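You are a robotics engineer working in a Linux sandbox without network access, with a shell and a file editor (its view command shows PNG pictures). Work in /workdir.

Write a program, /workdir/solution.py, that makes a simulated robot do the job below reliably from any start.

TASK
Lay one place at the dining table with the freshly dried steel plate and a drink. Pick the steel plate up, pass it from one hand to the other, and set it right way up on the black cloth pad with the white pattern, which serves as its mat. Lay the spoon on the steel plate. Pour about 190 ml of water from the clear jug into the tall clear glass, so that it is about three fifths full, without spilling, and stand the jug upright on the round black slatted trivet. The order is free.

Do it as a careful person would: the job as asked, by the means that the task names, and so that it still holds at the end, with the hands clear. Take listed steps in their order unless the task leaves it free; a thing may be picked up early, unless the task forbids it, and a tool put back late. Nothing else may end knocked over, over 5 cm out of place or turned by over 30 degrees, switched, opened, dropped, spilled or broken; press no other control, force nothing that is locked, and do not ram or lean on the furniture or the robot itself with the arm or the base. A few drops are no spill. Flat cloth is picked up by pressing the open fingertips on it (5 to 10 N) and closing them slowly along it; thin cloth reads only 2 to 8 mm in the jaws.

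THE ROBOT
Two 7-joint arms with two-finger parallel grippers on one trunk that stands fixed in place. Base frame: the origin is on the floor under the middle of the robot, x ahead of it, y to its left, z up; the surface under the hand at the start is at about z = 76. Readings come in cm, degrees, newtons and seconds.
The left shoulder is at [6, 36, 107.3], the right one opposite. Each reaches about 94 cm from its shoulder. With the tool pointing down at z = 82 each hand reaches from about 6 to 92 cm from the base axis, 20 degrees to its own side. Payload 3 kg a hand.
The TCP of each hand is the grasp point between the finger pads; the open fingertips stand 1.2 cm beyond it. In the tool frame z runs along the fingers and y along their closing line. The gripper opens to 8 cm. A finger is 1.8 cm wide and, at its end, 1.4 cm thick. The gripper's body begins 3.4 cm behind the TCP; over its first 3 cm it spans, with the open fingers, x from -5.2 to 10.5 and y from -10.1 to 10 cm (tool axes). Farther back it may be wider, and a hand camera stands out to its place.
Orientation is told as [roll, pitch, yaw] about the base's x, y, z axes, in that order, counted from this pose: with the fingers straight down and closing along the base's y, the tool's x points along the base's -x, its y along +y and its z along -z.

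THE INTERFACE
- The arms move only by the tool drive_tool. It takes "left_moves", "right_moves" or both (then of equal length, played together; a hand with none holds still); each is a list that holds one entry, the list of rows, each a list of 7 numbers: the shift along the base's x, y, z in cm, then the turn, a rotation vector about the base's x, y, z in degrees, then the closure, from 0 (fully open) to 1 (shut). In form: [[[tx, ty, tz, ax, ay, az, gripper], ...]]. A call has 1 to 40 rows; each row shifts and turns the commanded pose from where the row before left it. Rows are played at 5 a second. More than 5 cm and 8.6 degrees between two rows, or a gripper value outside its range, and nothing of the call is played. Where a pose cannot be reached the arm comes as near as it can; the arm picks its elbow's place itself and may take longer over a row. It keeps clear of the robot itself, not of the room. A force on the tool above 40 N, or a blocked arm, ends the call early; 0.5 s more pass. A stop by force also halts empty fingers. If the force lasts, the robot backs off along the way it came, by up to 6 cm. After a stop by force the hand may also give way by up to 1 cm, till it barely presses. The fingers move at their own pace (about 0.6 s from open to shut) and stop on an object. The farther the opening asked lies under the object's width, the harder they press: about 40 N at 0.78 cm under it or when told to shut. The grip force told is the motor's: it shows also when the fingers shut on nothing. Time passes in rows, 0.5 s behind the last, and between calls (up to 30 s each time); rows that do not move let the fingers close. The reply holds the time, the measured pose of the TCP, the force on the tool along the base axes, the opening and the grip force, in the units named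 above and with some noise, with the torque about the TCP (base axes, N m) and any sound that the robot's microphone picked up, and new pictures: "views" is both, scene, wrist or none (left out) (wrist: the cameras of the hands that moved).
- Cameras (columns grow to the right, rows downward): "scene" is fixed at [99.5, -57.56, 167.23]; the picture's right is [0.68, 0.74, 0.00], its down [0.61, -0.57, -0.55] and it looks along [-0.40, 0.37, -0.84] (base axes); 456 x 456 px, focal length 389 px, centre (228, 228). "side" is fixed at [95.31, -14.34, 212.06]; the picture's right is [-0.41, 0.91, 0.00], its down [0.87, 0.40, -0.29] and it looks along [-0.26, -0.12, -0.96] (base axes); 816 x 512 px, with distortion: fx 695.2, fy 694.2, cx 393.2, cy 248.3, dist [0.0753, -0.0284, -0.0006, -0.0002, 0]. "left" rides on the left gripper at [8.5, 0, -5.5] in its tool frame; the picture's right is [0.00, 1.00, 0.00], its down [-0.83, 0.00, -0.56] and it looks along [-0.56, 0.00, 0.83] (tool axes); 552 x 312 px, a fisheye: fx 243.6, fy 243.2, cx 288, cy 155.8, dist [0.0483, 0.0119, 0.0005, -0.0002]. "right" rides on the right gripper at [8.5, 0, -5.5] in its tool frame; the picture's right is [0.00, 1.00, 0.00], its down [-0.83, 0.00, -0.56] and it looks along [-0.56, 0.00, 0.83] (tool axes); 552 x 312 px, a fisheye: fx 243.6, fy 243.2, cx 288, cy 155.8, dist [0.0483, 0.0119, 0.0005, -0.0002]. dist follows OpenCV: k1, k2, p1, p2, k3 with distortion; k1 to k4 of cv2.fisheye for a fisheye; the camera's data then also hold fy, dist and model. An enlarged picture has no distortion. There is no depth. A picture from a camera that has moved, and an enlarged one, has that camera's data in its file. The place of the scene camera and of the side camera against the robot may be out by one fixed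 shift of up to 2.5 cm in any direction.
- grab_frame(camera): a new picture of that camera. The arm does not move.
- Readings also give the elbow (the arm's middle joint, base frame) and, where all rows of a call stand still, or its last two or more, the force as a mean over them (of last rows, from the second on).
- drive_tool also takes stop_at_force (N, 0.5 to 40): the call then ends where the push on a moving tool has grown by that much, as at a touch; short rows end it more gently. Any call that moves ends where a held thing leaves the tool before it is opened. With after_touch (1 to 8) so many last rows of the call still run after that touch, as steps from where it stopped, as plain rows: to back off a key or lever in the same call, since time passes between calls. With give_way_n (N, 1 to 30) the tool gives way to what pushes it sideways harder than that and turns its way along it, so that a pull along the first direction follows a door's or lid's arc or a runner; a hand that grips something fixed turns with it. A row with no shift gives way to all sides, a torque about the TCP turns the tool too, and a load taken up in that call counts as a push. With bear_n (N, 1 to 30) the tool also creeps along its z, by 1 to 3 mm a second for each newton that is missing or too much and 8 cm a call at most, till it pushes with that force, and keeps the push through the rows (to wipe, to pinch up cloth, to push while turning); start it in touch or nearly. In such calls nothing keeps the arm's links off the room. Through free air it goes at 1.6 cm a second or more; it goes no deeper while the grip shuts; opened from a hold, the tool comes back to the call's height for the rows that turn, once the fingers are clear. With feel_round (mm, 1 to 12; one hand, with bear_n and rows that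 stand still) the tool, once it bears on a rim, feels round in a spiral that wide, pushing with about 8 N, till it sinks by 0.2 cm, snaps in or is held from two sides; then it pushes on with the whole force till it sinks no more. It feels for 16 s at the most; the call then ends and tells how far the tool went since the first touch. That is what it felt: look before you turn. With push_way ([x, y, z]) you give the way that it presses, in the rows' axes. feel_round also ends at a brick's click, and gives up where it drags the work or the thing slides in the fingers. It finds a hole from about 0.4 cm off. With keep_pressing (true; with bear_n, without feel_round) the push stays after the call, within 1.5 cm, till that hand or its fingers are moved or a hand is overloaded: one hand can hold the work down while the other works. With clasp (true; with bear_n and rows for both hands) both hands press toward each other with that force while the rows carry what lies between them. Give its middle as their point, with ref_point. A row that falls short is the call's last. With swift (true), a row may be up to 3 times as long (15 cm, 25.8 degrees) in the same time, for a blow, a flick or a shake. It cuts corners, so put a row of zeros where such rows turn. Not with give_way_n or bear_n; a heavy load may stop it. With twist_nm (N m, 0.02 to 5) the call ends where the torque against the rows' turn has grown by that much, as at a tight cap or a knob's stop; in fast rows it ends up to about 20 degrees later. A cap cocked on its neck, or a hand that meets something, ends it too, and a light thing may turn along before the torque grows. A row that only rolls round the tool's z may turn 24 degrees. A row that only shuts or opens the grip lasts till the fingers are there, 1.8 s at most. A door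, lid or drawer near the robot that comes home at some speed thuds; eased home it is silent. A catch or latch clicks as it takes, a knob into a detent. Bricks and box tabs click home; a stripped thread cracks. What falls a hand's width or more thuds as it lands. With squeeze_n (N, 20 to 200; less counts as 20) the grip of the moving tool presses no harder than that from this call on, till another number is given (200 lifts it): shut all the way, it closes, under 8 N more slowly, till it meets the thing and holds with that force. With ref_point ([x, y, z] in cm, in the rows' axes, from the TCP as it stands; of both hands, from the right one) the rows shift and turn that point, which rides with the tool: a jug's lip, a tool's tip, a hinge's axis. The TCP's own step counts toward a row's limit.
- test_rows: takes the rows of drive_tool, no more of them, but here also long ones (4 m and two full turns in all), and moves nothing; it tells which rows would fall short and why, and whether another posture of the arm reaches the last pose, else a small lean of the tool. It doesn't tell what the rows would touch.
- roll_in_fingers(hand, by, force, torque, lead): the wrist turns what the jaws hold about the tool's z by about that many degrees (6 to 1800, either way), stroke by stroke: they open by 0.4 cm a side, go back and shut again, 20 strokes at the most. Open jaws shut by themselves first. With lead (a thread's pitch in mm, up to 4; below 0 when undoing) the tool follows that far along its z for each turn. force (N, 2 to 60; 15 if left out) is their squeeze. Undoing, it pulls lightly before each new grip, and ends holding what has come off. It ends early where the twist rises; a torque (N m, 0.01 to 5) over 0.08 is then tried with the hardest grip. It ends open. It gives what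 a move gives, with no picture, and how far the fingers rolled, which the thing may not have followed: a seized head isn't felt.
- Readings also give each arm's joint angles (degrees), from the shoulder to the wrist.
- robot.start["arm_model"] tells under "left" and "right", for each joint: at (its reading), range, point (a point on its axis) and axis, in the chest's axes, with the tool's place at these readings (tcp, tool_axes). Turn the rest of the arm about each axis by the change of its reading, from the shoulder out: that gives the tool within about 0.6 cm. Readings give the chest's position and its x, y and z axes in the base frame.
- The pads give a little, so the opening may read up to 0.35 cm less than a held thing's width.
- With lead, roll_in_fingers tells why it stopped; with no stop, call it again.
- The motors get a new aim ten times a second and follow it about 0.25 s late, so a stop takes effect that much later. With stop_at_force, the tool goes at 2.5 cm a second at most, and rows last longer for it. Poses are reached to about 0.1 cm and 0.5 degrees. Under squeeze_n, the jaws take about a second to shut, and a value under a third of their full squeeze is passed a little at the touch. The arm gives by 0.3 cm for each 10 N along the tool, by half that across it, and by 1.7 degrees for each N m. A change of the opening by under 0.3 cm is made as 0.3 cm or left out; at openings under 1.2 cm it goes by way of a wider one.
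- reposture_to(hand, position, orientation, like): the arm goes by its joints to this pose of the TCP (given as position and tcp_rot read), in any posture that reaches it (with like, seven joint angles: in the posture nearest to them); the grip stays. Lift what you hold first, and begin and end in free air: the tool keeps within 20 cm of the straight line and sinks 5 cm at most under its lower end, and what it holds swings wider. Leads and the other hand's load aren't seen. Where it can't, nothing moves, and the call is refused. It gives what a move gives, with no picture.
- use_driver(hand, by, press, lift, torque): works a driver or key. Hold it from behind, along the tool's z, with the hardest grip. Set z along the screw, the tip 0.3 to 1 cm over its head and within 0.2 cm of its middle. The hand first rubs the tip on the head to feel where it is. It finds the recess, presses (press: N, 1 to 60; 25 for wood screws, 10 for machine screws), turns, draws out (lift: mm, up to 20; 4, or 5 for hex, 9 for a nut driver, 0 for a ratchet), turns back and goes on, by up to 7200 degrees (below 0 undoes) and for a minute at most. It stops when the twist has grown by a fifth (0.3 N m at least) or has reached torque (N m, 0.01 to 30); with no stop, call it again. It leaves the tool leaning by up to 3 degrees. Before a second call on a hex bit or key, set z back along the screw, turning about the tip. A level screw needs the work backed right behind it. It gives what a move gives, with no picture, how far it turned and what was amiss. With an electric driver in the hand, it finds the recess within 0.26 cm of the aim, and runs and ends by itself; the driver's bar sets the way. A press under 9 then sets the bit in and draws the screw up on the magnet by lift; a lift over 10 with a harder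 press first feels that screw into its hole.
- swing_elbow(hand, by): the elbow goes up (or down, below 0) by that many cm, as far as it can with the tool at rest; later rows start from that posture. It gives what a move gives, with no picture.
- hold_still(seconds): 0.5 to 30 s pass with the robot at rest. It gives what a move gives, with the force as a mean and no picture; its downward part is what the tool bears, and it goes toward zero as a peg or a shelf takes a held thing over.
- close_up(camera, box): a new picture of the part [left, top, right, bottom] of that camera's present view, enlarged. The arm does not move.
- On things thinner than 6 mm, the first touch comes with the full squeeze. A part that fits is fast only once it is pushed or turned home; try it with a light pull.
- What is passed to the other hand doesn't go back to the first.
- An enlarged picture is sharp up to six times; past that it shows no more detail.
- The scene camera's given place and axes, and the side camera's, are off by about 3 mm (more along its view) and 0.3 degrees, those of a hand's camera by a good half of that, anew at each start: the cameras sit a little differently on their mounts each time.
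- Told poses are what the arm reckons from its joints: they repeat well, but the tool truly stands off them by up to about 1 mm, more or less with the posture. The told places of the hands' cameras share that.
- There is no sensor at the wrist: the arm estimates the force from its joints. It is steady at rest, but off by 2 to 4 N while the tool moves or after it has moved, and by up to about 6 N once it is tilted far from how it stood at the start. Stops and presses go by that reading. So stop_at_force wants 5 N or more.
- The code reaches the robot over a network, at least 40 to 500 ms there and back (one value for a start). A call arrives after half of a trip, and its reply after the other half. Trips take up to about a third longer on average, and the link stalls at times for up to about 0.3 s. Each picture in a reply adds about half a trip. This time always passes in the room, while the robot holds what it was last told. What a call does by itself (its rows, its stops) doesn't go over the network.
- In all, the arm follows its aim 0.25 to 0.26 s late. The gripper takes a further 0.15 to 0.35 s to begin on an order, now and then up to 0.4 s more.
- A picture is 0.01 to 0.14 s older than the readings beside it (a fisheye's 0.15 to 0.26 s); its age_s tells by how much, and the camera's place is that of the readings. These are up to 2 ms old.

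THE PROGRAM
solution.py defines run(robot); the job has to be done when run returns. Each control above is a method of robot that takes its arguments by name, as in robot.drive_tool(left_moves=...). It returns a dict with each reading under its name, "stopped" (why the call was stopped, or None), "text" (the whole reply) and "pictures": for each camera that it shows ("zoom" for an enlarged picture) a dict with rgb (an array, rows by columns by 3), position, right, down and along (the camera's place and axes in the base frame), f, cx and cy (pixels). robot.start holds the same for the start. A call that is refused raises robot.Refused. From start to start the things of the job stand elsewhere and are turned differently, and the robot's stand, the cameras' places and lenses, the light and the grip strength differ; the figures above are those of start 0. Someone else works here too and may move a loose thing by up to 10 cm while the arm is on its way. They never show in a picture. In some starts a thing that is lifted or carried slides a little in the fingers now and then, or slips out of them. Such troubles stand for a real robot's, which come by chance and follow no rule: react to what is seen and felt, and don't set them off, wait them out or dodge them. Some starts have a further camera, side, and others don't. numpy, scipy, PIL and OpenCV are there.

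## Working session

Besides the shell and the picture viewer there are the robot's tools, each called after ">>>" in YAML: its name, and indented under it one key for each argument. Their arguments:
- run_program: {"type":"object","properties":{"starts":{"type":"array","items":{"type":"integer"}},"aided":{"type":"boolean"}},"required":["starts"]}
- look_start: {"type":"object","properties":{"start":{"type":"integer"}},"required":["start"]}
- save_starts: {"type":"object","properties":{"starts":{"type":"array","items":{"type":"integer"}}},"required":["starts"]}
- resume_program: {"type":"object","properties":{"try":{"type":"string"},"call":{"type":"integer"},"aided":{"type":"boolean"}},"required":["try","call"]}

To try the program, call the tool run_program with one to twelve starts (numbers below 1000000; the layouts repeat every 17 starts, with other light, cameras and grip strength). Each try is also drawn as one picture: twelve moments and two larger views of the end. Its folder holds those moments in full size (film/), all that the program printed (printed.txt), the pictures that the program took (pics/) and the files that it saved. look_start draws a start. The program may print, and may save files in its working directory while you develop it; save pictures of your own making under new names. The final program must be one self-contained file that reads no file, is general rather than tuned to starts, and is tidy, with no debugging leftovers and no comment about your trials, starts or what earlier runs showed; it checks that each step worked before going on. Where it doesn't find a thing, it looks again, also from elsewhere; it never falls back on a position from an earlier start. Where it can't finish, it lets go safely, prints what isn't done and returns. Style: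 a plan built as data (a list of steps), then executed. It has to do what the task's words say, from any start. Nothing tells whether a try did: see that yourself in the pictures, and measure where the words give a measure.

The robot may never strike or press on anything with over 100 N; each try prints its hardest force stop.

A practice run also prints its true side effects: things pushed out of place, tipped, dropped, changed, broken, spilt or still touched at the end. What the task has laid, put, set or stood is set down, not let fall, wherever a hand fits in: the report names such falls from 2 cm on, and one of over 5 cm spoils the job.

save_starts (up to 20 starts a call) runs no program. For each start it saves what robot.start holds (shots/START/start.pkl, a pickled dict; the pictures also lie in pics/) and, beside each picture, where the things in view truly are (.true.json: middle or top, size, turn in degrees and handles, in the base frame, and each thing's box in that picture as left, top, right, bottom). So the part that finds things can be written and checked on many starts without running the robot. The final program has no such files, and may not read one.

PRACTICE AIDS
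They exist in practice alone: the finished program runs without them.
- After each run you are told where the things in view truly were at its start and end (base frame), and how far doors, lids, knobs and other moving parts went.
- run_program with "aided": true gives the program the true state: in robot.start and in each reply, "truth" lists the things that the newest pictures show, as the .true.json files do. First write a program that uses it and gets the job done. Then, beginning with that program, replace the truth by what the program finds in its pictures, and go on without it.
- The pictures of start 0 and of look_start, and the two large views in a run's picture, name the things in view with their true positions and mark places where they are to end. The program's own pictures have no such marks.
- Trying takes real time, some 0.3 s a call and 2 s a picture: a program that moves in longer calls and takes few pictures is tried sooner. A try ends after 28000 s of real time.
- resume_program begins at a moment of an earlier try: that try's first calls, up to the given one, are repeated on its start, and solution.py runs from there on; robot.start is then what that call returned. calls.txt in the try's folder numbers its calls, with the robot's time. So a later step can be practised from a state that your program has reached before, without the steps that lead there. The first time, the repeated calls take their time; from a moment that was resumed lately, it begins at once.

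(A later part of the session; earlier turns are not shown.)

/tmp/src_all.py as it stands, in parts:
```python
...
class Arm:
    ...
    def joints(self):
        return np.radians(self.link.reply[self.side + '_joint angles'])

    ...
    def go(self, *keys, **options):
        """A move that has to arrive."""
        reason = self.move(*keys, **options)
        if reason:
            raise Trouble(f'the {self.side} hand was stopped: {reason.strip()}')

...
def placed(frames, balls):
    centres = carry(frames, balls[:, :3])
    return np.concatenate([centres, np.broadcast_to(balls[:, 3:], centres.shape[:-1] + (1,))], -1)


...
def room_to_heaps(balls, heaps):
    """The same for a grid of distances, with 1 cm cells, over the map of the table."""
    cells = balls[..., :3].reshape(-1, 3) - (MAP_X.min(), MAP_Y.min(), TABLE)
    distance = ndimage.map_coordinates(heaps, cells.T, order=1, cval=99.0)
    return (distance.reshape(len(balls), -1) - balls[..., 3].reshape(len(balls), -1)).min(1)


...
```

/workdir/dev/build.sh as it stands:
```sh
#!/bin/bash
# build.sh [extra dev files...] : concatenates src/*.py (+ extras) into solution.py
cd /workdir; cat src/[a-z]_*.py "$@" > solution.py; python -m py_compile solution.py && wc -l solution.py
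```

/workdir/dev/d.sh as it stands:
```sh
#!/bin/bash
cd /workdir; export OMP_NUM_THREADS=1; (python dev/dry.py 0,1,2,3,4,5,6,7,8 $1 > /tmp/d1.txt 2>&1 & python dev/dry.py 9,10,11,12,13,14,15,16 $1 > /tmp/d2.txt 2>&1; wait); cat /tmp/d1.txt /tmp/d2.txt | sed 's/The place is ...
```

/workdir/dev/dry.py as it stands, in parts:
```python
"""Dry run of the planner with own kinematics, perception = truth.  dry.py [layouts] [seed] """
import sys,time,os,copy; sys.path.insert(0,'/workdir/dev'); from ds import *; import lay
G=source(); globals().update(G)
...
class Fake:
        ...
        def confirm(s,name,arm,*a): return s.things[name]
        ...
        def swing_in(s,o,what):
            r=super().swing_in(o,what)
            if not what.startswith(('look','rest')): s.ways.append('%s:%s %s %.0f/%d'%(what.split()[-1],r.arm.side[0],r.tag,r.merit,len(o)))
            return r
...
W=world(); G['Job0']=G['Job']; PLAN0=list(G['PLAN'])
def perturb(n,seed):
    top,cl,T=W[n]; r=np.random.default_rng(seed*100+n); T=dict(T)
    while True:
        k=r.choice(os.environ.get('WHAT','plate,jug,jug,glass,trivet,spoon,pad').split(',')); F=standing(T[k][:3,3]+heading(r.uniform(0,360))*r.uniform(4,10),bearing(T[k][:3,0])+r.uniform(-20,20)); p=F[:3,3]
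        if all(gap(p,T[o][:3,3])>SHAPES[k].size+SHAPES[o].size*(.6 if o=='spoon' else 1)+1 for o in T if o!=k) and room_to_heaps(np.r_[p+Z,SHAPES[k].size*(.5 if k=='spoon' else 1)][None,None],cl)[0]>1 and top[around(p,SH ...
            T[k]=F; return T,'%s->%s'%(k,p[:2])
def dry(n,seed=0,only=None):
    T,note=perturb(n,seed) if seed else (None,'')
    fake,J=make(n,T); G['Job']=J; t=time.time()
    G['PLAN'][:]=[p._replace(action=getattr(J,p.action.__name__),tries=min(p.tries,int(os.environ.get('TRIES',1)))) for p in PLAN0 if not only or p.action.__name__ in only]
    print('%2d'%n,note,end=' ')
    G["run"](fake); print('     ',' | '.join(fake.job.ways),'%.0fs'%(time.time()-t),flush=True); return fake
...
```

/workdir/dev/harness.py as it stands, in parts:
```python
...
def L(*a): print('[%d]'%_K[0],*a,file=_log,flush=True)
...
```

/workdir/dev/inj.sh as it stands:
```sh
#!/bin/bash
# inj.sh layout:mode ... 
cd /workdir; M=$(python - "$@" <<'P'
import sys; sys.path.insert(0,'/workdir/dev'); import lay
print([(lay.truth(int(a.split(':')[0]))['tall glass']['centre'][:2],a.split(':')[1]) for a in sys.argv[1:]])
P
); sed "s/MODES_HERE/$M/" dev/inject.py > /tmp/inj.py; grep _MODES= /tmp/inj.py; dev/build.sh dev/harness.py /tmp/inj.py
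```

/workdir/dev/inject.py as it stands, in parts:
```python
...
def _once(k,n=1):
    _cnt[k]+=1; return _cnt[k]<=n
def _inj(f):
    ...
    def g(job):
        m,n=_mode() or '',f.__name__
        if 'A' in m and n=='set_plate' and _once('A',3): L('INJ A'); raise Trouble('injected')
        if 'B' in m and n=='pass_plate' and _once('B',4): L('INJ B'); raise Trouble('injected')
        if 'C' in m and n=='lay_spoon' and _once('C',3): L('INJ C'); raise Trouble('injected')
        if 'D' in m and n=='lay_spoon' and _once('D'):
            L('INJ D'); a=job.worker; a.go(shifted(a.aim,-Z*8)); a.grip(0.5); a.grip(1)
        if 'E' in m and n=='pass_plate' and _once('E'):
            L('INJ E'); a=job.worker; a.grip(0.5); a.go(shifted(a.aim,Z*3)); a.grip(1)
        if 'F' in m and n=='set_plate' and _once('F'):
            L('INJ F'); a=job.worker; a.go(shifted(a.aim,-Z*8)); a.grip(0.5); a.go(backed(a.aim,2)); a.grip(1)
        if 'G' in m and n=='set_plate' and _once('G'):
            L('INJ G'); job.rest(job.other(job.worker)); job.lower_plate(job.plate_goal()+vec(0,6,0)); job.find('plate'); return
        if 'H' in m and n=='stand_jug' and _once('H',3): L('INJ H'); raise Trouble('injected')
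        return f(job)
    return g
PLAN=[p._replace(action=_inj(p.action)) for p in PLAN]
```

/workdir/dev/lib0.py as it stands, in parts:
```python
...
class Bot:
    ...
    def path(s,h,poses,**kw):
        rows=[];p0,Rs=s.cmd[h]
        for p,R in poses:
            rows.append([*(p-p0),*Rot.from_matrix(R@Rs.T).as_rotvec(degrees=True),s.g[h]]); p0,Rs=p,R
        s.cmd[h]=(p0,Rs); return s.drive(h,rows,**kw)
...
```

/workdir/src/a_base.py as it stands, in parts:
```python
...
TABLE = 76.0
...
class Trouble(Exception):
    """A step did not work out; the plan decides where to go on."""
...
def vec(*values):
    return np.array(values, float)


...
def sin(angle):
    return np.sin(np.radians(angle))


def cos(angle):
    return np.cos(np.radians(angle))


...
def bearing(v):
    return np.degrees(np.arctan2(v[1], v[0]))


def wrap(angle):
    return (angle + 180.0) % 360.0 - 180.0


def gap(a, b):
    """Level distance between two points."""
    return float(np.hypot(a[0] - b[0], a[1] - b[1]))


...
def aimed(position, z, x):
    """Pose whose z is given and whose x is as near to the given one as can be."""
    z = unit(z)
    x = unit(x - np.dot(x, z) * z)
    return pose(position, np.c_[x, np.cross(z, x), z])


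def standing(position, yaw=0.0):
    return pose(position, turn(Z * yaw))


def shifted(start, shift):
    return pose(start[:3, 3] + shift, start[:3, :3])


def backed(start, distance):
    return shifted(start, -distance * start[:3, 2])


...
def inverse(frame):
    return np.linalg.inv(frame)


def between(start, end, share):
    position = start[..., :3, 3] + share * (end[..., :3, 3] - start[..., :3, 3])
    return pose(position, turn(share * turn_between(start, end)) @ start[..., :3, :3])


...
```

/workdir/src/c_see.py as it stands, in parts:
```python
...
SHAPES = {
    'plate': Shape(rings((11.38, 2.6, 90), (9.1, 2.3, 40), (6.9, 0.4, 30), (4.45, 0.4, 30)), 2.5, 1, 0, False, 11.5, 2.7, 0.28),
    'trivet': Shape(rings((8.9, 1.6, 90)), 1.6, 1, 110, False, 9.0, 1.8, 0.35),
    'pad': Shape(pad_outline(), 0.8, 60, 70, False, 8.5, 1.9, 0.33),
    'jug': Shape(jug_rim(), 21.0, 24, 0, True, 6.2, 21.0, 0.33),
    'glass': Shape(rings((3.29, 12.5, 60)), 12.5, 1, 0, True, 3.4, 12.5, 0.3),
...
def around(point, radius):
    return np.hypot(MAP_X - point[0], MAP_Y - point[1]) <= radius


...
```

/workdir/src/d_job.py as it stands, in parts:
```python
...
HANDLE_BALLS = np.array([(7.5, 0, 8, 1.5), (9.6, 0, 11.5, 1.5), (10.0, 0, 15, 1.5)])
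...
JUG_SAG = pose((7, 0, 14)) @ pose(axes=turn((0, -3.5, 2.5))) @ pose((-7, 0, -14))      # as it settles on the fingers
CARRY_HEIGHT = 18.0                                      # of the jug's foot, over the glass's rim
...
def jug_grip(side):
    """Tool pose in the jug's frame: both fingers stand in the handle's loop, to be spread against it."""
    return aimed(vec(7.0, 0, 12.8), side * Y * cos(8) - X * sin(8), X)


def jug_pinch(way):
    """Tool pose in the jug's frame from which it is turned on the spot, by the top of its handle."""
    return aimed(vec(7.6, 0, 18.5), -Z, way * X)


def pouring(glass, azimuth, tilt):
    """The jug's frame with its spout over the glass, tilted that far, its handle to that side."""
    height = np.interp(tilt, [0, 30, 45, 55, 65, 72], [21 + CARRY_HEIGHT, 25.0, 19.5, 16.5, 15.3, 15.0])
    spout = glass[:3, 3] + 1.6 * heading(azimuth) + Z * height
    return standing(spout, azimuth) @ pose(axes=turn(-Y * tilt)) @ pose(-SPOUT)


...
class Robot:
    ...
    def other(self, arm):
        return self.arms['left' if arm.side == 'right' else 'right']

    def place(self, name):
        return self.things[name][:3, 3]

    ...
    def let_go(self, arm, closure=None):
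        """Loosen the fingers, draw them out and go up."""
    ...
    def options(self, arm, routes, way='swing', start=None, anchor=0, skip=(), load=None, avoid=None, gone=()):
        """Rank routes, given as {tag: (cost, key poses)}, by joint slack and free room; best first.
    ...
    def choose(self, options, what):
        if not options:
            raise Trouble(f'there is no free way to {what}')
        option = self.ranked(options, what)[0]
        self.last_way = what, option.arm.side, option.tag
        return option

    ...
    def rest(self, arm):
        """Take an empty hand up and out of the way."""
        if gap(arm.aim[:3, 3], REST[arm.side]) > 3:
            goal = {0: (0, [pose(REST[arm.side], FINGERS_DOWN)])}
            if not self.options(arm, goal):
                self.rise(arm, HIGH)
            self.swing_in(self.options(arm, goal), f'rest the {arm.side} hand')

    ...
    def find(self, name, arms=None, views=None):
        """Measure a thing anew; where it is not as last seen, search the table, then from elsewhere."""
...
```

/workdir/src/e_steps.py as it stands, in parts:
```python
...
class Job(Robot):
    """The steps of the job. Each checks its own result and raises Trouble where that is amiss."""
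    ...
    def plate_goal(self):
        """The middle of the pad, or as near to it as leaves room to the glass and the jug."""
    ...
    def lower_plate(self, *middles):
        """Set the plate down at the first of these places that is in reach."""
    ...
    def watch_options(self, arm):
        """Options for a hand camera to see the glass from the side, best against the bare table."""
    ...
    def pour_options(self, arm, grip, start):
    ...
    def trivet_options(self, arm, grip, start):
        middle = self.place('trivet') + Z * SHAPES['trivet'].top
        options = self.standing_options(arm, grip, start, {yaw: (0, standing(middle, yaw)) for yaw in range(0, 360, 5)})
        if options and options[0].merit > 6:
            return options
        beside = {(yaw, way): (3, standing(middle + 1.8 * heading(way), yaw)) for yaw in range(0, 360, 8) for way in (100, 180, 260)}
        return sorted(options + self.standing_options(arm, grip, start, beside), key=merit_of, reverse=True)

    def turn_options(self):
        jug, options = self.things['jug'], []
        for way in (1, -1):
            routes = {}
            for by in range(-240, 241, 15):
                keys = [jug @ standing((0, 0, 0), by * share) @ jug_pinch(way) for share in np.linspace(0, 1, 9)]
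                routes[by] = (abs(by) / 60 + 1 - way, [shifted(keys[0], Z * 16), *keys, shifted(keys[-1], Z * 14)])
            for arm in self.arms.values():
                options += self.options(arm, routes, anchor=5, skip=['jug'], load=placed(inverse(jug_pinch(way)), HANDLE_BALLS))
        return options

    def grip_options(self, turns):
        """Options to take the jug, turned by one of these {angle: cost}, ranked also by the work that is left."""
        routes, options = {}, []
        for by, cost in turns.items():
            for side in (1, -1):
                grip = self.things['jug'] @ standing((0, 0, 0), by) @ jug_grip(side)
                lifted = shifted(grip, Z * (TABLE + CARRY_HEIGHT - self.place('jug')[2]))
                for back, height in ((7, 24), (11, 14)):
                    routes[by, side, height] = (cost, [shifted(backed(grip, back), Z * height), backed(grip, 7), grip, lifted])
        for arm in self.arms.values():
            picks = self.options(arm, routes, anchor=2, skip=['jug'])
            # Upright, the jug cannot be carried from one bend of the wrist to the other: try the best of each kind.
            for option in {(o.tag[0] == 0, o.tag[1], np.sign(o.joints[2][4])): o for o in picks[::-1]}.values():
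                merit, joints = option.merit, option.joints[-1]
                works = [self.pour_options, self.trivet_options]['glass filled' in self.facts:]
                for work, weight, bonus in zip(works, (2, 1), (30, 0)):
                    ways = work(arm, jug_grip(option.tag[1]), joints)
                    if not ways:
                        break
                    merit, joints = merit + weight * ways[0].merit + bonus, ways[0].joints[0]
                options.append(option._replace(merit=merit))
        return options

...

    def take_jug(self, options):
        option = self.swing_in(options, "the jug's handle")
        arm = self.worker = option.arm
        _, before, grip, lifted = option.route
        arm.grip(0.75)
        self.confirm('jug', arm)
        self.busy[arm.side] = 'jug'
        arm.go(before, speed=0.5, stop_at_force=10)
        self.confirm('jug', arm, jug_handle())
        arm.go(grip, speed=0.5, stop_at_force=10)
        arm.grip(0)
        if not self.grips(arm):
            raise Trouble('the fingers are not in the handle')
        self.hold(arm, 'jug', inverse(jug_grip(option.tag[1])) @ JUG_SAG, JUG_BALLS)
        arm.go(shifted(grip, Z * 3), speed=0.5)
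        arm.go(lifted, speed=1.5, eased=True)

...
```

```bash
cd /workdir; cat > /tmp/e2.py <<'EOF'
import sys; sys.path.insert(0,'/workdir/dev'); from ed import *
f='/workdir/dev/dry.py'
sub(f,"def dry(n,seed=0,only=None):\n    T,note=perturb(n,seed) if seed else (None,'')",'''def mix(n,seed):
    top,cl,T0=W[n]; r=np.random.default_rng(seed*100+n)
    while True:
        T=dict(T0)
        for k in ('plate','jug','glass','trivet'):
            m=r.integers(17); F=W[m][2][k]; p=F[:3,3]-W[m][2]['pad'][:3,3]+T0['pad'][:3,3]; yaw=bearing(F[:3,0])
            if k=='glass' or abs(wrap(yaw+90))>.5:
                p=p+np.r_[r.normal(0,2.5 if k!='plate' else 1,2),0]; yaw=r.uniform(0,360)
            T[k]=standing(p,yaw)
        def ok(k):
            p=T[k][:3,3]
            return (all(gap(p,T[o][:3,3])>SHAPES[k].size+SHAPES[o].size*(.6 if o=='spoon' else 1)+(2 if o!='pad' else 0) for o in T if o!=k) and room_to_heaps(np.r_[p+Z,SHAPES[k].size][None,None],cl)[0]>0 and top[around(p,SHAPES[k].size*.5)].all()
                    and p[0]<{'trivet':92.5}.get(k,95) and (k=='jug' or gap(p,T['jug'][:3,3]+8.5*T['jug'][:3,0])>SHAPES[k].size+4))
        if all(map(ok,('plate','jug','glass','trivet'))):
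            return T,'s%d '%seed+' '.join('%s(%.0f,%.0f%s)'%(k,*T[k][:2,3],',%.0f'%bearing(T[k][:3,0]) if k=='jug' else '') for k in ('plate','pad','jug','glass','trivet'))
def dry(n,seed=0,only=None):
    T,note=(mix if seed>=100 else perturb)(n,seed) if seed else (None,'')''')
EOF
python /tmp/e2.py; time dev/d.sh 100,101 400 > /tmp/mix1.txt; grep -v "^      " /tmp/mix1.txt | cut -c1-220
```

```text
 0 s100 plate(51,-43) pad(48,-18) jug(80,-43,78) glass(94,-25) trivet(79,-16) ok
 0 s101 plate(51,-40) pad(48,-18) jug(78,-50,-90) glass(62,-20) trivet(86,-14) ok
 1 s100 plate(51,-33) pad(48,-8) jug(78,-40,-90) glass(64,-13) trivet(79,-6) ok
 1 s101 plate(54,-34) pad(48,-8) jug(78,-30,89) glass(78,-13) trivet(91,-6) stand_jug: there is no free way to the trivet
Not done: jug on the trivet
 2 s100 plate(55,-41) pad(48,-13) jug(78,-45,-90) glass(62,-13) trivet(92,-14) ok
 2 s101 plate(55,-42) pad(48,-13) jug(78,-45,-90) glass(66,-20) trivet(79,-11) ok
 3 s100 plate(46,-39) pad(38,-13) jug(68,-45,-90) glass(86,-16) trivet(69,-11) ok
 3 s101 plate(43,-40) pad(38,-13) jug(68,-45,-90) glass(71,-30) trivet(90,-15) ok
 4 s100 plate(41,-33) pad(38,-8) jug(68,-40,-90) glass(58,-16) trivet(88,-6) ok
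 4 s101 plate(41,-32) pad(38,-8) jug(68,-40,-90) glass(62,-16) trivet(73,-6) ok
 5 s100 plate(46,-40) pad(44,-18) jug(73,-50,-90) glass(69,-30) trivet(74,-16) ok
 5 s101 plate(50,-45) pad(44,-18) jug(73,-50,-90) glass(59,-24) trivet(80,-17) ok
 6 s100 plate(41,-48) pad(38,-23) jug(65,-45,-94) glass(79,-32) trivet(69,-21) ok
 6 s101 plate(41,-48) pad(38,-23) jug(68,-55,-90) glass(52,-27) trivet(69,-21) ok
 7 s100 plate(46,-43) pad(44,-18) jug(80,-44,21) glass(56,-19) trivet(87,-21) pick_jug: there is no free way to the jug's handle
Not done: glass filled, jug on the trivet
 7 s101 plate(46,-43) pad(44,-18) jug(73,-50,-90) glass(57,-27) trivet(87,-18) ok
 8 s100 plate(44,-44) pad(38,-18) jug(68,-50,-90) glass(73,-36) trivet(69,-16) ok
 8 s101 plate(42,-45) pad(38,-18) jug(68,-50,-90) glass(52,-20) trivet(77,-17) ok
 9 s100 plate(53,-41) pad(48,-18) jug(78,-50,-90) glass(62,-25) trivet(79,-16) ok
 9 s101 plate(51,-43) pad(48,-18) jug(78,-50,-90) glass(85,-33) trivet(79,-16) ok
10 s100 plate(51,-40) pad(48,-18) jug(78,-50,-90) glass(75,-24) trivet(91,-17) ok
10 s101 plate(51,-43) pad(48,-18) jug(77,-44,90) glass(70,-34) trivet(79,-16) stand_jug: there is no free way to the trivet
Not done: jug on the trivet
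11 s100 plate(46,-33) pad(44,-8) jug(73,-40,-90) glass(59,-12) trivet(74,-6) ok
11 s101 plate(46,-33) pad(44,-8) jug(72,-30,82) glass(58,-9) trivet(74,-6) ok
12 s100 plate(46,-38) pad(44,-13) jug(73,-45,-90) glass(57,-14) trivet(80,-17) ok
12 s101 plate(49,-38) pad(44,-13) jug(73,-45,-90) glass(61,-18) trivet(85,-13) ok
13 s100 plate(51,-38) pad(48,-13) jug(78,-45,-90) glass(68,-31) trivet(79,-11) ok
13 s101 plate(51,-38) pad(48,-13) jug(78,-45,-90) glass(68,-17) trivet(91,-16) ok
14 s100 plate(46,-43) pad(44,-18) jug(73,-50,-90) glass(58,-18) trivet(74,-16) ok
14 s101 plate(46,-43) pad(44,-18) jug(73,-50,-90) glass(65,-29) trivet(81,-19) ok
15 s100 plate(46,-48) pad(44,-23) jug(74,-48,-127) glass(58,-28) trivet(74,-21) ok
15 s101 plate(46,-48) pad(44,-23) jug(73,-47,-47) glass(58,-32) trivet(87,-21) ok
16 s100 plate(51,-38) pad(48,-13) jug(78,-45,-90) glass(70,-35) trivet(79,-11) ok
16 s101 plate(53,-39) pad(48,-13) jug(77,-33,-140) glass(91,-20) trivet(79,-11) ok
real	2m54.820s
user	5m40.392s
sys	0m1.493s
```

```bash
cd /workdir; export OMP_NUM_THREADS=1; grep -A2 -E "^ 1 s101|^ 7 s100|^10 s101" /tmp/mix1.txt | cut -c1-400; (TRIES=6 python dev/dry.py 1,10 101 & TRIES=6 python dev/dry.py 7 100; wait) 2>&1 | cut -c1-700; cat dev/ds.py | head -30
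```

```text
 1 s101 plate(54,-34) pad(48,-8) jug(78,-30,89) glass(78,-13) trivet(91,-6) stand_jug: there is no free way to the trivet
Not done: jug on the trivet
      plate:r (260, 1) 12/22 | plate:l (180, -1, 90) 11/7 | spoon:l (-1, 210) 9/12 | jug:r 150 7/2 | handle:r (0, 1, 24) 71/1 | pour 240 14 | glass:l (300, 60, 36, -60) 25/73 | down r 0 12 9s
--
 7 s100 plate(46,-43) pad(44,-18) jug(80,-44,21) glass(56,-19) trivet(87,-21) pick_jug: there is no free way to the jug's handle
Not done: glass filled, jug on the trivet
      plate:r (340, 1) 9/21 | plate:l (180, -1, 90) 11/5 | spoon:r (1, 300) 11/21 4s
--
10 s101 plate(51,-43) pad(48,-18) jug(77,-44,90) glass(70,-34) trivet(79,-16) stand_jug: there is no free way to the trivet
Not done: jug on the trivet
      plate:r (320, 1) 9/16 | plate:l (180, -1, 90) 11/7 | spoon:r (1, 180) 11/25 | jug:r -180 4/2 | handle:r (0, 1, 24) 62/1 | pour 280 12 | glass:l (320, 60, 36, 60) 25/124 | down r 0 10 10s
 7 s100 plate(46,-43) pad(44,-18) jug(80,-44,21) glass(56,-19) trivet(87,-21) pick_jug: there is no free way to the jug's handle
pick_jug: there is no free way to the jug's handle
pick_jug: there is no free way to the jug's handle
pick_jug: there is no free way to the jug's handle
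pick_jug: there is no free way to the jug's handle
pick_jug: there is no free way to the jug's handle
Not done: glass filled, jug on the trivet
      plate:r (340, 1) 9/21 | plate:l (180, -1, 90) 11/5 | spoon:r (1, 300) 11/21 14s
 1 s101 plate(54,-34) pad(48,-8) jug(78,-30,89) glass(78,-13) trivet(91,-6) stand_jug: there is no free way to the trivet
stand_jug: there is no free way to the trivet
stand_jug: there is no free way to the trivet
stand_jug: there is no free way to the trivet
stand_jug: there is no free way to the trivet
stand_jug: there is no free way to the trivet
stand_jug: there is no free way to the trivet
stand_jug: there is no free way to the trivet
stand_jug: there is no free way to the trivet
stand_jug: there is no free way to the trivet
stand_jug: there is no free way to the trivet
stand_jug: there is no free way to the trivet
stand_jug: there is no free way to the trivet
stand_jug: there is no free way to the trivet
stand_jug: there is no free way to the trivet
stand_jug: there is no free way to the trivet
stand_jug: there is no free way to the trivet
stand_jug: there is no free way to the trivet
Not done: jug on the trivet
      plate:r (260, 1) 12/22 | plate:l (180, -1, 90) 11/7 | spoon:l (-1, 210) 9/12 | jug:r 150 7/2 | handle:r (0, 1, 24) 71/1 | pour 240 14 | glass:l (300, 60, 36, -60) 25/73 | down r 0 12 | handle:r (0, 1, 24) 46/1 | down r 0 12 | handle:r (0, 1, 24) 46/1 | down r 0 12 | handle:r (0, 1, 24) 46/1 | down r 0 12 | handle:r (0, 1, 24) 46/1 | down r 0 12 | handle:r (0, 1, 24) 46/1 | down r 0 12 34s
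10 s101 plate(51,-43) pad(48,-18) jug(77,-44,90) glass(70,-34) trivet(79,-16) stand_jug: there is no free way to the trivet
stand_jug: there is no free way to the trivet
stand_jug: there is no free way to the trivet
The place is laid, with 185 ml in the glass.
      plate:r (320, 1) 9/16 | plate:l (180, -1, 90) 11/7 | spoon:r (1, 180) 11/25 | jug:r -180 4/2 | handle:r (0, 1, 24) 62/1 | pour 280 12 | glass:l (320, 60, 36, 60) 25/124 | down r 0 10 | jug:r -90 9/3 | handle:r (0, -1, 24) 59/1 | hover (0, 42) 6 | down r 150 9 16s
import glob,pickle,sys,numpy as np
sys.path.insert(0,'/workdir'); 
def source():
    src=''.join(open(f).read() for f in sorted(glob.glob('/workdir/src/[a-z]_*.py')))
    src=src.replace("        return [Option(merit[i]","        DBG.append(dict(locals())) if DBG is not None and len(DBG) else 0\n        return [Option(merit[i]")
    open('/tmp/src_all.py','w').write(src)
    ns={'DBG':[]}; exec(compile(src,'/tmp/src_all.py','exec'),ns); return ns
def sets():
    for f in sorted(glob.glob('/workdir/runs/01[37]_*/data.pkl'),key=lambda f:int(f.split('start')[1].split('/')[0])):
        yield int(f.split('start')[1].split('/')[0]),pickle.load(open(f,'rb'))
```

```bash
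cd /workdir; cat > dev/t_jug.py <<'EOF'
import sys; sys.path.insert(0,'/workdir/dev'); from dry import *
n,seed=int(sys.argv[1]),int(sys.argv[2])
T,note=(mix if seed>=100 else perturb)(n,seed) if seed else (None,''); print(note)
j=at(n,things=T); j.lookouts={s:j.watch_options(a) for s,a in j.arms.items()}
t=time.time(); turns=j.turn_options(); print('turn time',time.time()-t)
for s in j.arms: print(s,sorted({o.tag for o in turns if o.arm.side==s}))
yaw0=bearing(j.things['jug'][:3,0])
for arm in j.arms.values():
  for side in (1,-1):
    for yaw in range(0,360,15):
        grip=standing(j.place('jug'),yaw)@jug_grip(side); lifted=shifted(grip,Z*CARRY_HEIGHT)
        routes={h:(0,[shifted(backed(grip,b),Z*h),backed(grip,7),grip,lifted]) for b,h in((7,24),(11,14))}
        for o in {np.sign(o.joints[2][4]):o for o in j.options(arm,routes,anchor=2,skip=['jug'])[::-1]}.values():
            p=j.pour_options(arm,jug_grip(side),o.joints[-1]); tr=j.trivet_options(arm,jug_grip(side),p[0].joints[0] if p else o.joints[-1])
            print(arm.side,side,'yaw',yaw,'by %.0f'%wrap(yaw-yaw0),'q5 %.0f'%np.degrees(o.joints[2][4]),'m %.0f'%o.merit,'pour',p and (p[0].tag,round(p[0].merit)),'triv',tr and (tr[0].tag,round(tr[0].merit)),flush=True)
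EOF
export OMP_NUM_THREADS=1; (python dev/t_jug.py 1 101 > /tmp/a1.txt 2>&1 & python dev/t_jug.py 7 100 > /tmp/a2.txt 2>&1; wait);  python dev/t_jug.py 10 101 > /tmp/a3.txt 2>&1; cat /tmp/a1.txt /tmp/a2.txt /tmp/a3.txt
```

```text
s101 plate(54,-34) pad(48,-8) jug(78,-30,89) glass(78,-13) trivet(91,-6)
turn time 0.6213128566741943
right [-195, -150, -15, 0, 15, 30, 45, 60, 75, 90, 105, 120, 135, 150, 165, 180, 195, 210]
left []
right 1 yaw 195 by 106 q5 -81 m 9 pour (210, 14) triv ((216, 180), 3)
right 1 yaw 210 by 121 q5 -114 m 7 pour (220, 14) triv ((216, 180), 3)
right 1 yaw 225 by 136 q5 -129 m 10 pour (230, 14) triv ((216, 180), 3)
right 1 yaw 240 by 151 q5 -144 m 10 pour (240, 14) triv ((216, 180), 3)
right 1 yaw 285 by -164 q5 126 m 9 pour (300, 11) triv ((296, 260), -1)
right -1 yaw 120 by 31 q5 150 m 6 pour (210, 13) triv []
right -1 yaw 135 by 46 q5 137 m 11 pour (210, 13) triv []
right -1 yaw 150 by 61 q5 117 m 11 pour (210, 14) triv []
right -1 yaw 165 by 76 q5 100 m 11 pour (210, 14) triv []
right -1 yaw 180 by 91 q5 85 m 11 pour (210, 14) triv []
right -1 yaw 195 by 106 q5 72 m 11 pour (210, 14) triv []
s100 plate(46,-43) pad(44,-18) jug(80,-44,21) glass(56,-19) trivet(87,-21)
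turn time 0.5476706027984619
right []
left []
right 1 yaw 225 by -156 q5 -136 m 11 pour (250, 10) triv (190, 9)
right 1 yaw 270 by -111 q5 134 m 9 pour (300, 11) triv (285, 11)
right 1 yaw 285 by -96 q5 106 m 4 pour (310, 10) triv (285, 8)
right -1 yaw 120 by 99 q5 133 m 10 pour (240, 13) triv (175, 11)
right -1 yaw 135 by 114 q5 121 m 11 pour (240, 14) triv (180, 11)
right -1 yaw 150 by 129 q5 103 m 11 pour (240, 14) triv (180, 11)
right -1 yaw 165 by 144 q5 87 m 11 pour (240, 14) triv (180, 11)
right -1 yaw 180 by 159 q5 74 m 11 pour (250, 14) triv (180, 11)
s101 plate(51,-43) pad(48,-18) jug(77,-44,90) glass(70,-34) trivet(79,-16)
turn time 0.7934234142303467
right [-225, -210, -195, -180, -165, -150, -45, -30, -15, 0]
left []
right 1 yaw 270 by 180 q5 135 m 8 pour (280, 12) triv []
right 1 yaw 285 by -165 q5 108 m 5 pour (280, 11) triv []
right 1 yaw 330 by -120 q5 31 m 4 pour [] triv []
right -1 yaw 15 by -75 q5 -70 m 3 pour (70, 8) triv (80, 12)
right -1 yaw 135 by 45 q5 123 m 5 pour (200, 13) triv (150, 9)
right -1 yaw 150 by 60 q5 104 m 7 pour (200, 14) triv (150, 9)
right -1 yaw 165 by 75 q5 89 m 10 pour (200, 14) triv (150, 9)
right -1 yaw 180 by 90 q5 75 m 11 pour (210, 14) triv (150, 9)
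```

```bash
cd /workdir; cat > /tmp/e3.py <<'EOF'
import sys; sys.path.insert(0,'/workdir/dev'); from ed import *
between(d,"def jug_pinch(way):","def pouring(",'''# Tool poses in the jug's frame from which it is turned on the spot, by the top of its handle; the slanted one reaches farthest.
JUG_PINCHES = [aimed(vec(7.6, 0, 18.5), -Z, X), aimed(vec(7.6, 0, 18.5), -Z, -X), aimed(vec(8.0, 0, 18.8), X * sin(15) - Z * cos(15), X)]


''')
between(e,"    def turn_options(self):","    def grip_options(",'''    def turn_options(self, jug, angles=range(-240, 241, 15)):
        options = []
        for pinch, cost in zip(JUG_PINCHES, (0, 2, 2)):
            routes = {}
            for by in angles:
                keys = [jug @ standing((0, 0, 0), by * share) @ pinch for share in np.linspace(0, 1, 9)]
                routes[by] = (abs(by) / 60 + cost, [backed(keys[0], 16), *keys, backed(keys[-1], 14)])
            for arm in self.arms.values():
                options += self.options(arm, routes, anchor=5, skip=['jug'], load=placed(inverse(pinch), HANDLE_BALLS))
        return sorted(options, key=merit_of, reverse=True)

    def turn_plans(self):
        """The ways to turn the jug, in no, one or two goes, as {angles: cost}."""
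        jug, plans = self.things['jug'], {0: ((), 0)}
        options = self.turn_options(jug)
        for option in options:
            plans.setdefault(option.tag % 360, ((option.tag,), 9 - option.merit / 2))
        for first in {extreme([0] + [option.tag for option in options]) for extreme in (min, max)} - {0}:
            for option in self.turn_options(jug @ standing((0, 0, 0), first)):
                plans.setdefault((first + option.tag) % 360, ((first, option.tag), 16 - option.merit / 2))
        return dict(plans.values())

''')
between(e,"    def grip_options(","    def take_jug(",'''    def grip_options(self, plans):
        """Options to take the jug after one of these turn plans, ranked also by the work that is left."""
        routes, options = {}, []
        for turns, cost in plans.items():
            for side in (1, -1):
                grip = self.things['jug'] @ standing((0, 0, 0), sum(turns)) @ jug_grip(side)
                lifted = shifted(grip, Z * (TABLE + CARRY_HEIGHT - self.place('jug')[2]))
                for back, height in ((7, 24), (11, 14)):
                    routes[turns, side, height] = (cost, [shifted(backed(grip, back), Z * height), backed(grip, 7), grip, lifted])
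        for arm in self.arms.values():
            picks = self.options(arm, routes, anchor=2, skip=['jug'])
            # Upright, the jug cannot be carried from one bend of the wrist to the other: try the best of each kind.
            for option in {(not o.tag[0], o.tag[1], np.sign(o.joints[2][4])): o for o in picks[::-1]}.values():
                merit, joints = option.merit, option.joints[-1]
                works = [self.pour_options, self.trivet_options]['glass filled' in self.facts:]
                for work, weight in zip(works, (2, 1)):
                    ways = work(arm, inverse(JUG_SAG) @ jug_grip(option.tag[1]), joints)
                    if not ways:
                        break
                    merit, joints = merit + weight * (ways[0].merit + 15), ways[0].joints[0]
                options.append(option._replace(merit=merit))
        return options

    def pick_jug(self):
        for name in ('glass', 'trivet', 'jug'):
            self.find(name)
        for arm in self.arms.values():
            self.rest(arm)
        self.lookouts = {side: self.watch_options(arm) for side, arm in self.arms.items()}
        options = self.grip_options(self.turn_plans())
        for by in self.choose(options, "the jug's handle").tag[0]:
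            self.turn_jug(by)
            options = self.grip_options({(): 0})
        self.take_jug([option for option in options if not option.tag[0]])

    def turn_jug(self, by):
        options = self.turn_options(self.things['jug'], [by]) or self.turn_options(self.things['jug'], [by - 10 * np.sign(by)])
        option = self.swing_in(options, 'turn the jug')
        arm, pinch = option.arm, option.route[1]
        arm.grip(0.35)
        self.confirm('jug', arm)
        self.busy[arm.side] = 'jug'
        arm.go(pinch, speed=0.5, stop_at_force=8)
        if not 1.6 < arm.grip(1) < 2.8:
            raise Trouble('the fingers missed the handle')
        jug, grip = self.things['jug'], inverse(self.things['jug']) @ pinch
        arm.go(*[jug @ standing((0, 0, 0), angle) @ grip for angle in np.linspace(0, option.tag, abs(option.tag) // 3 + 1)[1:]])
        self.things['jug'] = arm.aim @ inverse(grip)
        self.let_go(arm, 0.35)
        self.find('jug')
        for arm in self.arms.values():
            self.rest(arm)

''')
f='/workdir/dev/dry.py'
sub(f,"if all(map(ok,('plate','jug','glass','trivet'))):","if all(map(ok,('plate','jug','glass','trivet'))) and (seed<102 or gap(T['glass'][:3,3],T['jug'][:3,3])>13.2 and gap(T['glass'][:3,3],T['trivet'][:3,3])>15.4):")
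sub(f,"m=r.integers(17); F=","m=r.integers(17) if k!='jug' or seed<200 else r.choice([2,4,6,8,10]); F=")
sub(f,"if k=='glass' or abs(wrap(yaw+90))>.5:","if k=='glass' or abs(wrap(yaw+90))>.5 or (k=='jug' and m==8):")
EOF
python /tmp/e3.py; export OMP_NUM_THREADS=1; (TRIES=1 python dev/dry.py 1,10 101 & TRIES=1 python dev/dry.py 7 100; wait) 2>&1 | cut -c1-400;  time dev/d.sh 200,201,202 400 > /tmp/mix2.txt; grep -v " ok$" /tmp/mix2.txt | grep -A2 "^ \?[0-9]* s" | cut -c1-320; grep -c " ok$" /tmp/mix2.txt
```

```text
 1 s101 plate(54,-34) pad(48,-8) jug(78,-30,89) glass(78,-13) trivet(91,-6) stand_jug: there is no free way to the trivet
Not done: jug on the trivet
      plate:r (260, 1) 12/22 | plate:l (180, -1, 90) 11/7 | spoon:l (-1, 210) 9/12 | jug:r 150 7/4 | handle:r ((), 1, 24) 69/1 | pour 240 14 | glass:l (300, 60, 36, -60) 25/73 | down r 0 12 11s
 7 s100 plate(46,-43) pad(44,-18) jug(80,-44,21) glass(56,-19) trivet(87,-21) The place is laid, with 185 ml in the glass.
      plate:r (340, 1) 9/21 | plate:l (180, -1, 90) 11/5 | spoon:r (1, 300) 11/21 | jug:r -225 2/2 | handle:r ((), -1, 24) 95/1 | pour 240 14 | glass:l (280, 60, 36, -60) 26/128 | hover (0, 42) 6 | down r 180 11 11s
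10 s101 plate(51,-43) pad(48,-18) jug(77,-44,90) glass(70,-34) trivet(79,-16) The place is laid, with 185 ml in the glass.
      plate:r (320, 1) 9/16 | plate:l (180, -1, 90) 11/7 | spoon:r (1, 180) 11/25 | jug:r -225 1/1 | jug:r -45 10/4 | handle:r ((), -1, 24) 92/1 | pour 210 14 | glass:l (280, 60, 36, -60) 25/107 | hover (0, 42) 6 | down r 150 9 13s
 2 s200 plate(54,-39) pad(48,-13) jug(84,-40,-41) glass(72,-31) trivet(92,-17)    !! out of reach right -1 [  -1.   58.  -11.   29.   -6.   91. -101.]
   !! out of reach right -1 [  -1.   58.  -11.   29.   -6.   91. -101.]
stand_jug: there is no free way to the trivet
--
15 s202 plate(46,-48) pad(44,-23) jug(80,-50,-44) glass(64,-38) trivet(74,-21) stand_jug: there is no free way to the trivet
Not done: jug on the trivet
      plate:r (340, 1) 9/16 | plate:l (180, -1, 90) 11/6 | spoon:r (1, 0) 11/18 | jug:r -45 8/1 | handle:r ((), 1, 24) 62/1 | pour 280 12 | glass:l (300, 60, 36, -60) 25/121 | down r 0 10 11s
49
real	5m5.356s
user	9m52.987s
sys	0m2.194s
```

```bash
cd /workdir; cat > /tmp/e4.py <<'EOF'
import sys; sys.path.insert(0,'/workdir/dev'); from ed import *
f='/workdir/dev/inject.py'
sub(f,"        return f(job)\n","""        if 'L' in m and n=='pick_jug': JUG_PINCHES[:]=[JUG_PINCHES[-1]]*2
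        if 'T' in m and n=='pick_jug': Job.turn_options.__defaults__=(range(-60,61,15),)
        if 'K' in m and n=='set_plate' and _once('K'):
            L('INJ K'); job.rest(job.other(job.worker)); job.lower_plate(job.plate_goal()+vec(0,-10,-1)); job.find('plate'); return
        return f(job)
""")
EOF
python /tmp/e4.py; dev/inj.sh 0:ACL 2:KL 3:GT 11:F 15:GB
```

```text
_MODES=[([80.4, -32.2], 'ACL'), ([94.3, -14.4], 'KL'), ([53.4, -16.8], 'GT'), ([65.2, -20.9], 'F'), ([58.3, -29.0], 'GB')]
1737 solution.py
```

>>> run_program:
  starts: [68,36,37,45,49]
  aided: true

```text
start 68: the program ran to its end; ended at 581 s after 340 calls; force stops 0; side effects: none; picture: runs/030_start68/film.png
truly, at the start (base frame, cm): steel plate middle [53.5, -45.0, 77.4], turned -175.0 degrees; pot holder middle [48.5, -17.9, 76.9]; spoon middle [70.0, -2.0, 76.8], turned -90.0 degrees; water jug middle [78.0, -52.4, 86.5], turned -90.0 degrees; tall glass middle [80.4, -32.2, 82.3], turned -107.0 degrees; trivet middle [88.6, -17.2, 76.9], turned -178.0 degrees
truly, at the end (base frame, cm): steel plate middle [48.4, -18.3, 79.2], turned 178.0 degrees; pot holder middle [48.5, -17.9, 76.9]; spoon middle [46.3, -17.6, 79.8], turned 0.0 degrees; water jug middle [86.9, -18.9, 88.3], turned -134.0 degrees; tall glass middle [80.4, -32.2, 82.3], turned -107.0 degrees; trivet middle [88.6, -17.2, 76.9], turned -178.0 degrees
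set_plate: injected
set_plate: injected
set_plate: injected
lay_spoon: injected
lay_spoon: injected
lay_spoon: injected
The place is laid, with 197 ml in the glass.

start 36: the program ran to its end; ended at 607 s after 350 calls; force stops 0; side effects: none; picture: runs/030_start36/film.png
truly, at the start (base frame, cm): steel plate middle [51.0, -38.0, 77.4], turned -90.0 degrees; pot holder middle [48.5, -12.9, 76.9]; spoon middle [70.0, 3.0, 76.8], turned -90.0 degrees; water jug middle [74.8, -34.4, 86.5], turned 55.0 degrees; tall glass middle [94.3, -14.4, 82.3], turned 74.0 degrees; trivet middle [79.0, -11.0, 76.9], turned -90.0 degrees; lid middle [84.9, 2.4, 77.1], turned -44.0 degrees
truly, at the end (base frame, cm): steel plate middle [48.5, -13.3, 79.2], turned -80.0 degrees; pot holder middle [48.2, -13.1, 76.9]; spoon middle [46.6, -13.5, 79.8], turned 0.0 degrees; water jug middle [77.3, -12.4, 88.3], turned -144.0 degrees; tall glass middle [94.3, -14.4, 82.3], turned 74.0 degrees; trivet middle [79.0, -11.0, 76.9], turned -90.0 degrees
The place is laid, with 188 ml in the glass.

start 37: the program ran to its end; ended at 936 s after 527 calls; force stops 0; side effects: none; picture: runs/030_start37/film.png
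truly, at the start (base frame, cm): steel plate middle [44.3, -41.0, 77.4], turned 177.0 degrees; pot holder middle [38.5, -12.9, 76.9]; spoon middle [60.0, 3.0, 76.8], turned -90.0 degrees; water jug middle [68.0, -47.4, 86.5], turned -90.0 degrees; tall glass middle [53.4, -16.8, 82.3], turned -66.0 degrees; trivet middle [69.0, -11.0, 76.9], turned -90.0 degrees
truly, at the end (base frame, cm): steel plate middle [38.1, -13.4, 79.2], turned -109.0 degrees; pot holder middle [40.0, -13.7, 76.9]; spoon middle [59.9, 5.5, 77.7], turned -90.0 degrees; water jug middle [67.0, -12.2, 88.3], turned -144.0 degrees; tall glass middle [53.4, -16.8, 82.3], turned -66.0 degrees; trivet middle [69.0, -11.0, 76.9], turned -90.0 degrees; lid middle [74.9, 2.4, 77.1], turned -44.0 degrees
pick_plate: the left hand was stopped: stopped in row 18 (left hand): the force on the tool changed by as much as was asked; the commanded pose now lies on the row's line, as far along as the tool got
pick_plate: the left hand was stopped: stopped in row 18 (left hand): the force on the tool changed by as much as was asked; the commanded pose now lies on the row's line, as far along as the tool got
pick_plate: the left hand was stopped: stopped in row 19 (left hand): the force on the tool changed by as much as was asked; the commanded pose now lies on the row's line, as far along as the tool got
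pick_plate: the left hand was stopped: stopped in row 19 (left hand): the force on the tool changed by as much as was asked; the commanded pose now lies on the row's line, as far along as the tool got
pick_spoon: the right hand was stopped: stopped in row 5 (right hand): the held thing left the tool; the commanded pose is now the measured one
pick_spoon: the fingers missed the spoon
pick_spoon: the fingers missed the spoon
pick_spoon: the fingers missed the spoon
pick_spoon: the fingers missed the spoon
pick_spoon: the fingers missed the spoon
Not done: spoon on the plate

start 45: the program ran to its end; ended at 641 s after 412 calls; force stops 0; side effects: none; picture: runs/030_start45/film.png
truly, at the start (base frame, cm): steel plate middle [46.4, -30.4, 77.4], turned -6.0 degrees; pot holder middle [43.5, -7.9, 76.9]; spoon middle [65.0, 8.0, 76.8], turned -90.0 degrees; water jug middle [73.0, -42.4, 86.5], turned -90.0 degrees; tall glass middle [65.2, -20.9, 82.3], turned 50.0 degrees; trivet middle [85.6, -8.0, 76.9], turned 12.0 degrees
truly, at the end (base frame, cm): steel plate middle [43.2, -8.2, 79.2], turned 30.0 degrees; pot holder middle [43.1, -7.3, 76.9]; spoon middle [41.3, -7.8, 79.8], turned 0.0 degrees; water jug middle [83.6, -9.0, 88.3], turned -154.0 degrees; tall glass middle [65.2, -20.9, 82.3], turned 51.0 degrees; trivet middle [85.6, -8.0, 76.9], turned 12.0 degrees
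pass_plate: there is no free way to take the plate
set_plate: the pad was not found
The place is laid, with 192 ml in the glass.

start 49: the program ran to its end; ended at 688 s after 433 calls; force stops 0; side effects: none; picture: runs/030_start49/film.png
truly, at the start (base frame, cm): steel plate middle [46.0, -48.0, 77.4], turned -90.0 degrees; pot holder middle [43.5, -22.9, 76.9]; spoon middle [65.0, -7.0, 76.8], turned -90.0 degrees; water jug middle [73.0, -57.4, 86.5], turned -90.0 degrees; tall glass middle [58.3, -29.0, 82.3], turned 153.0 degrees; trivet middle [74.0, -21.0, 76.9], turned -90.0 degrees
truly, at the end (base frame, cm): steel plate middle [42.7, -24.3, 79.2], turned -137.0 degrees; pot holder middle [42.1, -24.5, 76.9]; spoon middle [41.1, -23.0, 79.8], turned -45.0 degrees; water jug middle [72.0, -22.2, 88.3], turned -149.0 degrees; tall glass middle [58.3, -29.0, 82.3], turned 154.0 degrees; trivet middle [74.0, -21.0, 76.9], turned -90.0 degrees
pass_plate: injected
pass_plate: injected
pass_plate: injected
pass_plate: injected
pass_plate: there is no free way to take the plate
pick_plate: the left hand was stopped: stopped in row 18 (left hand): the force on the tool changed by as much as was asked; the commanded pose now lies on the row's line, as far along as the tool got
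pick_plate: the left hand was stopped: stopped in row 18 (left hand): the force on the tool changed by as much as was asked; the commanded pose now lies on the row's line, as far along as the tool got
The place is laid, with 193 ml in the glass.
```

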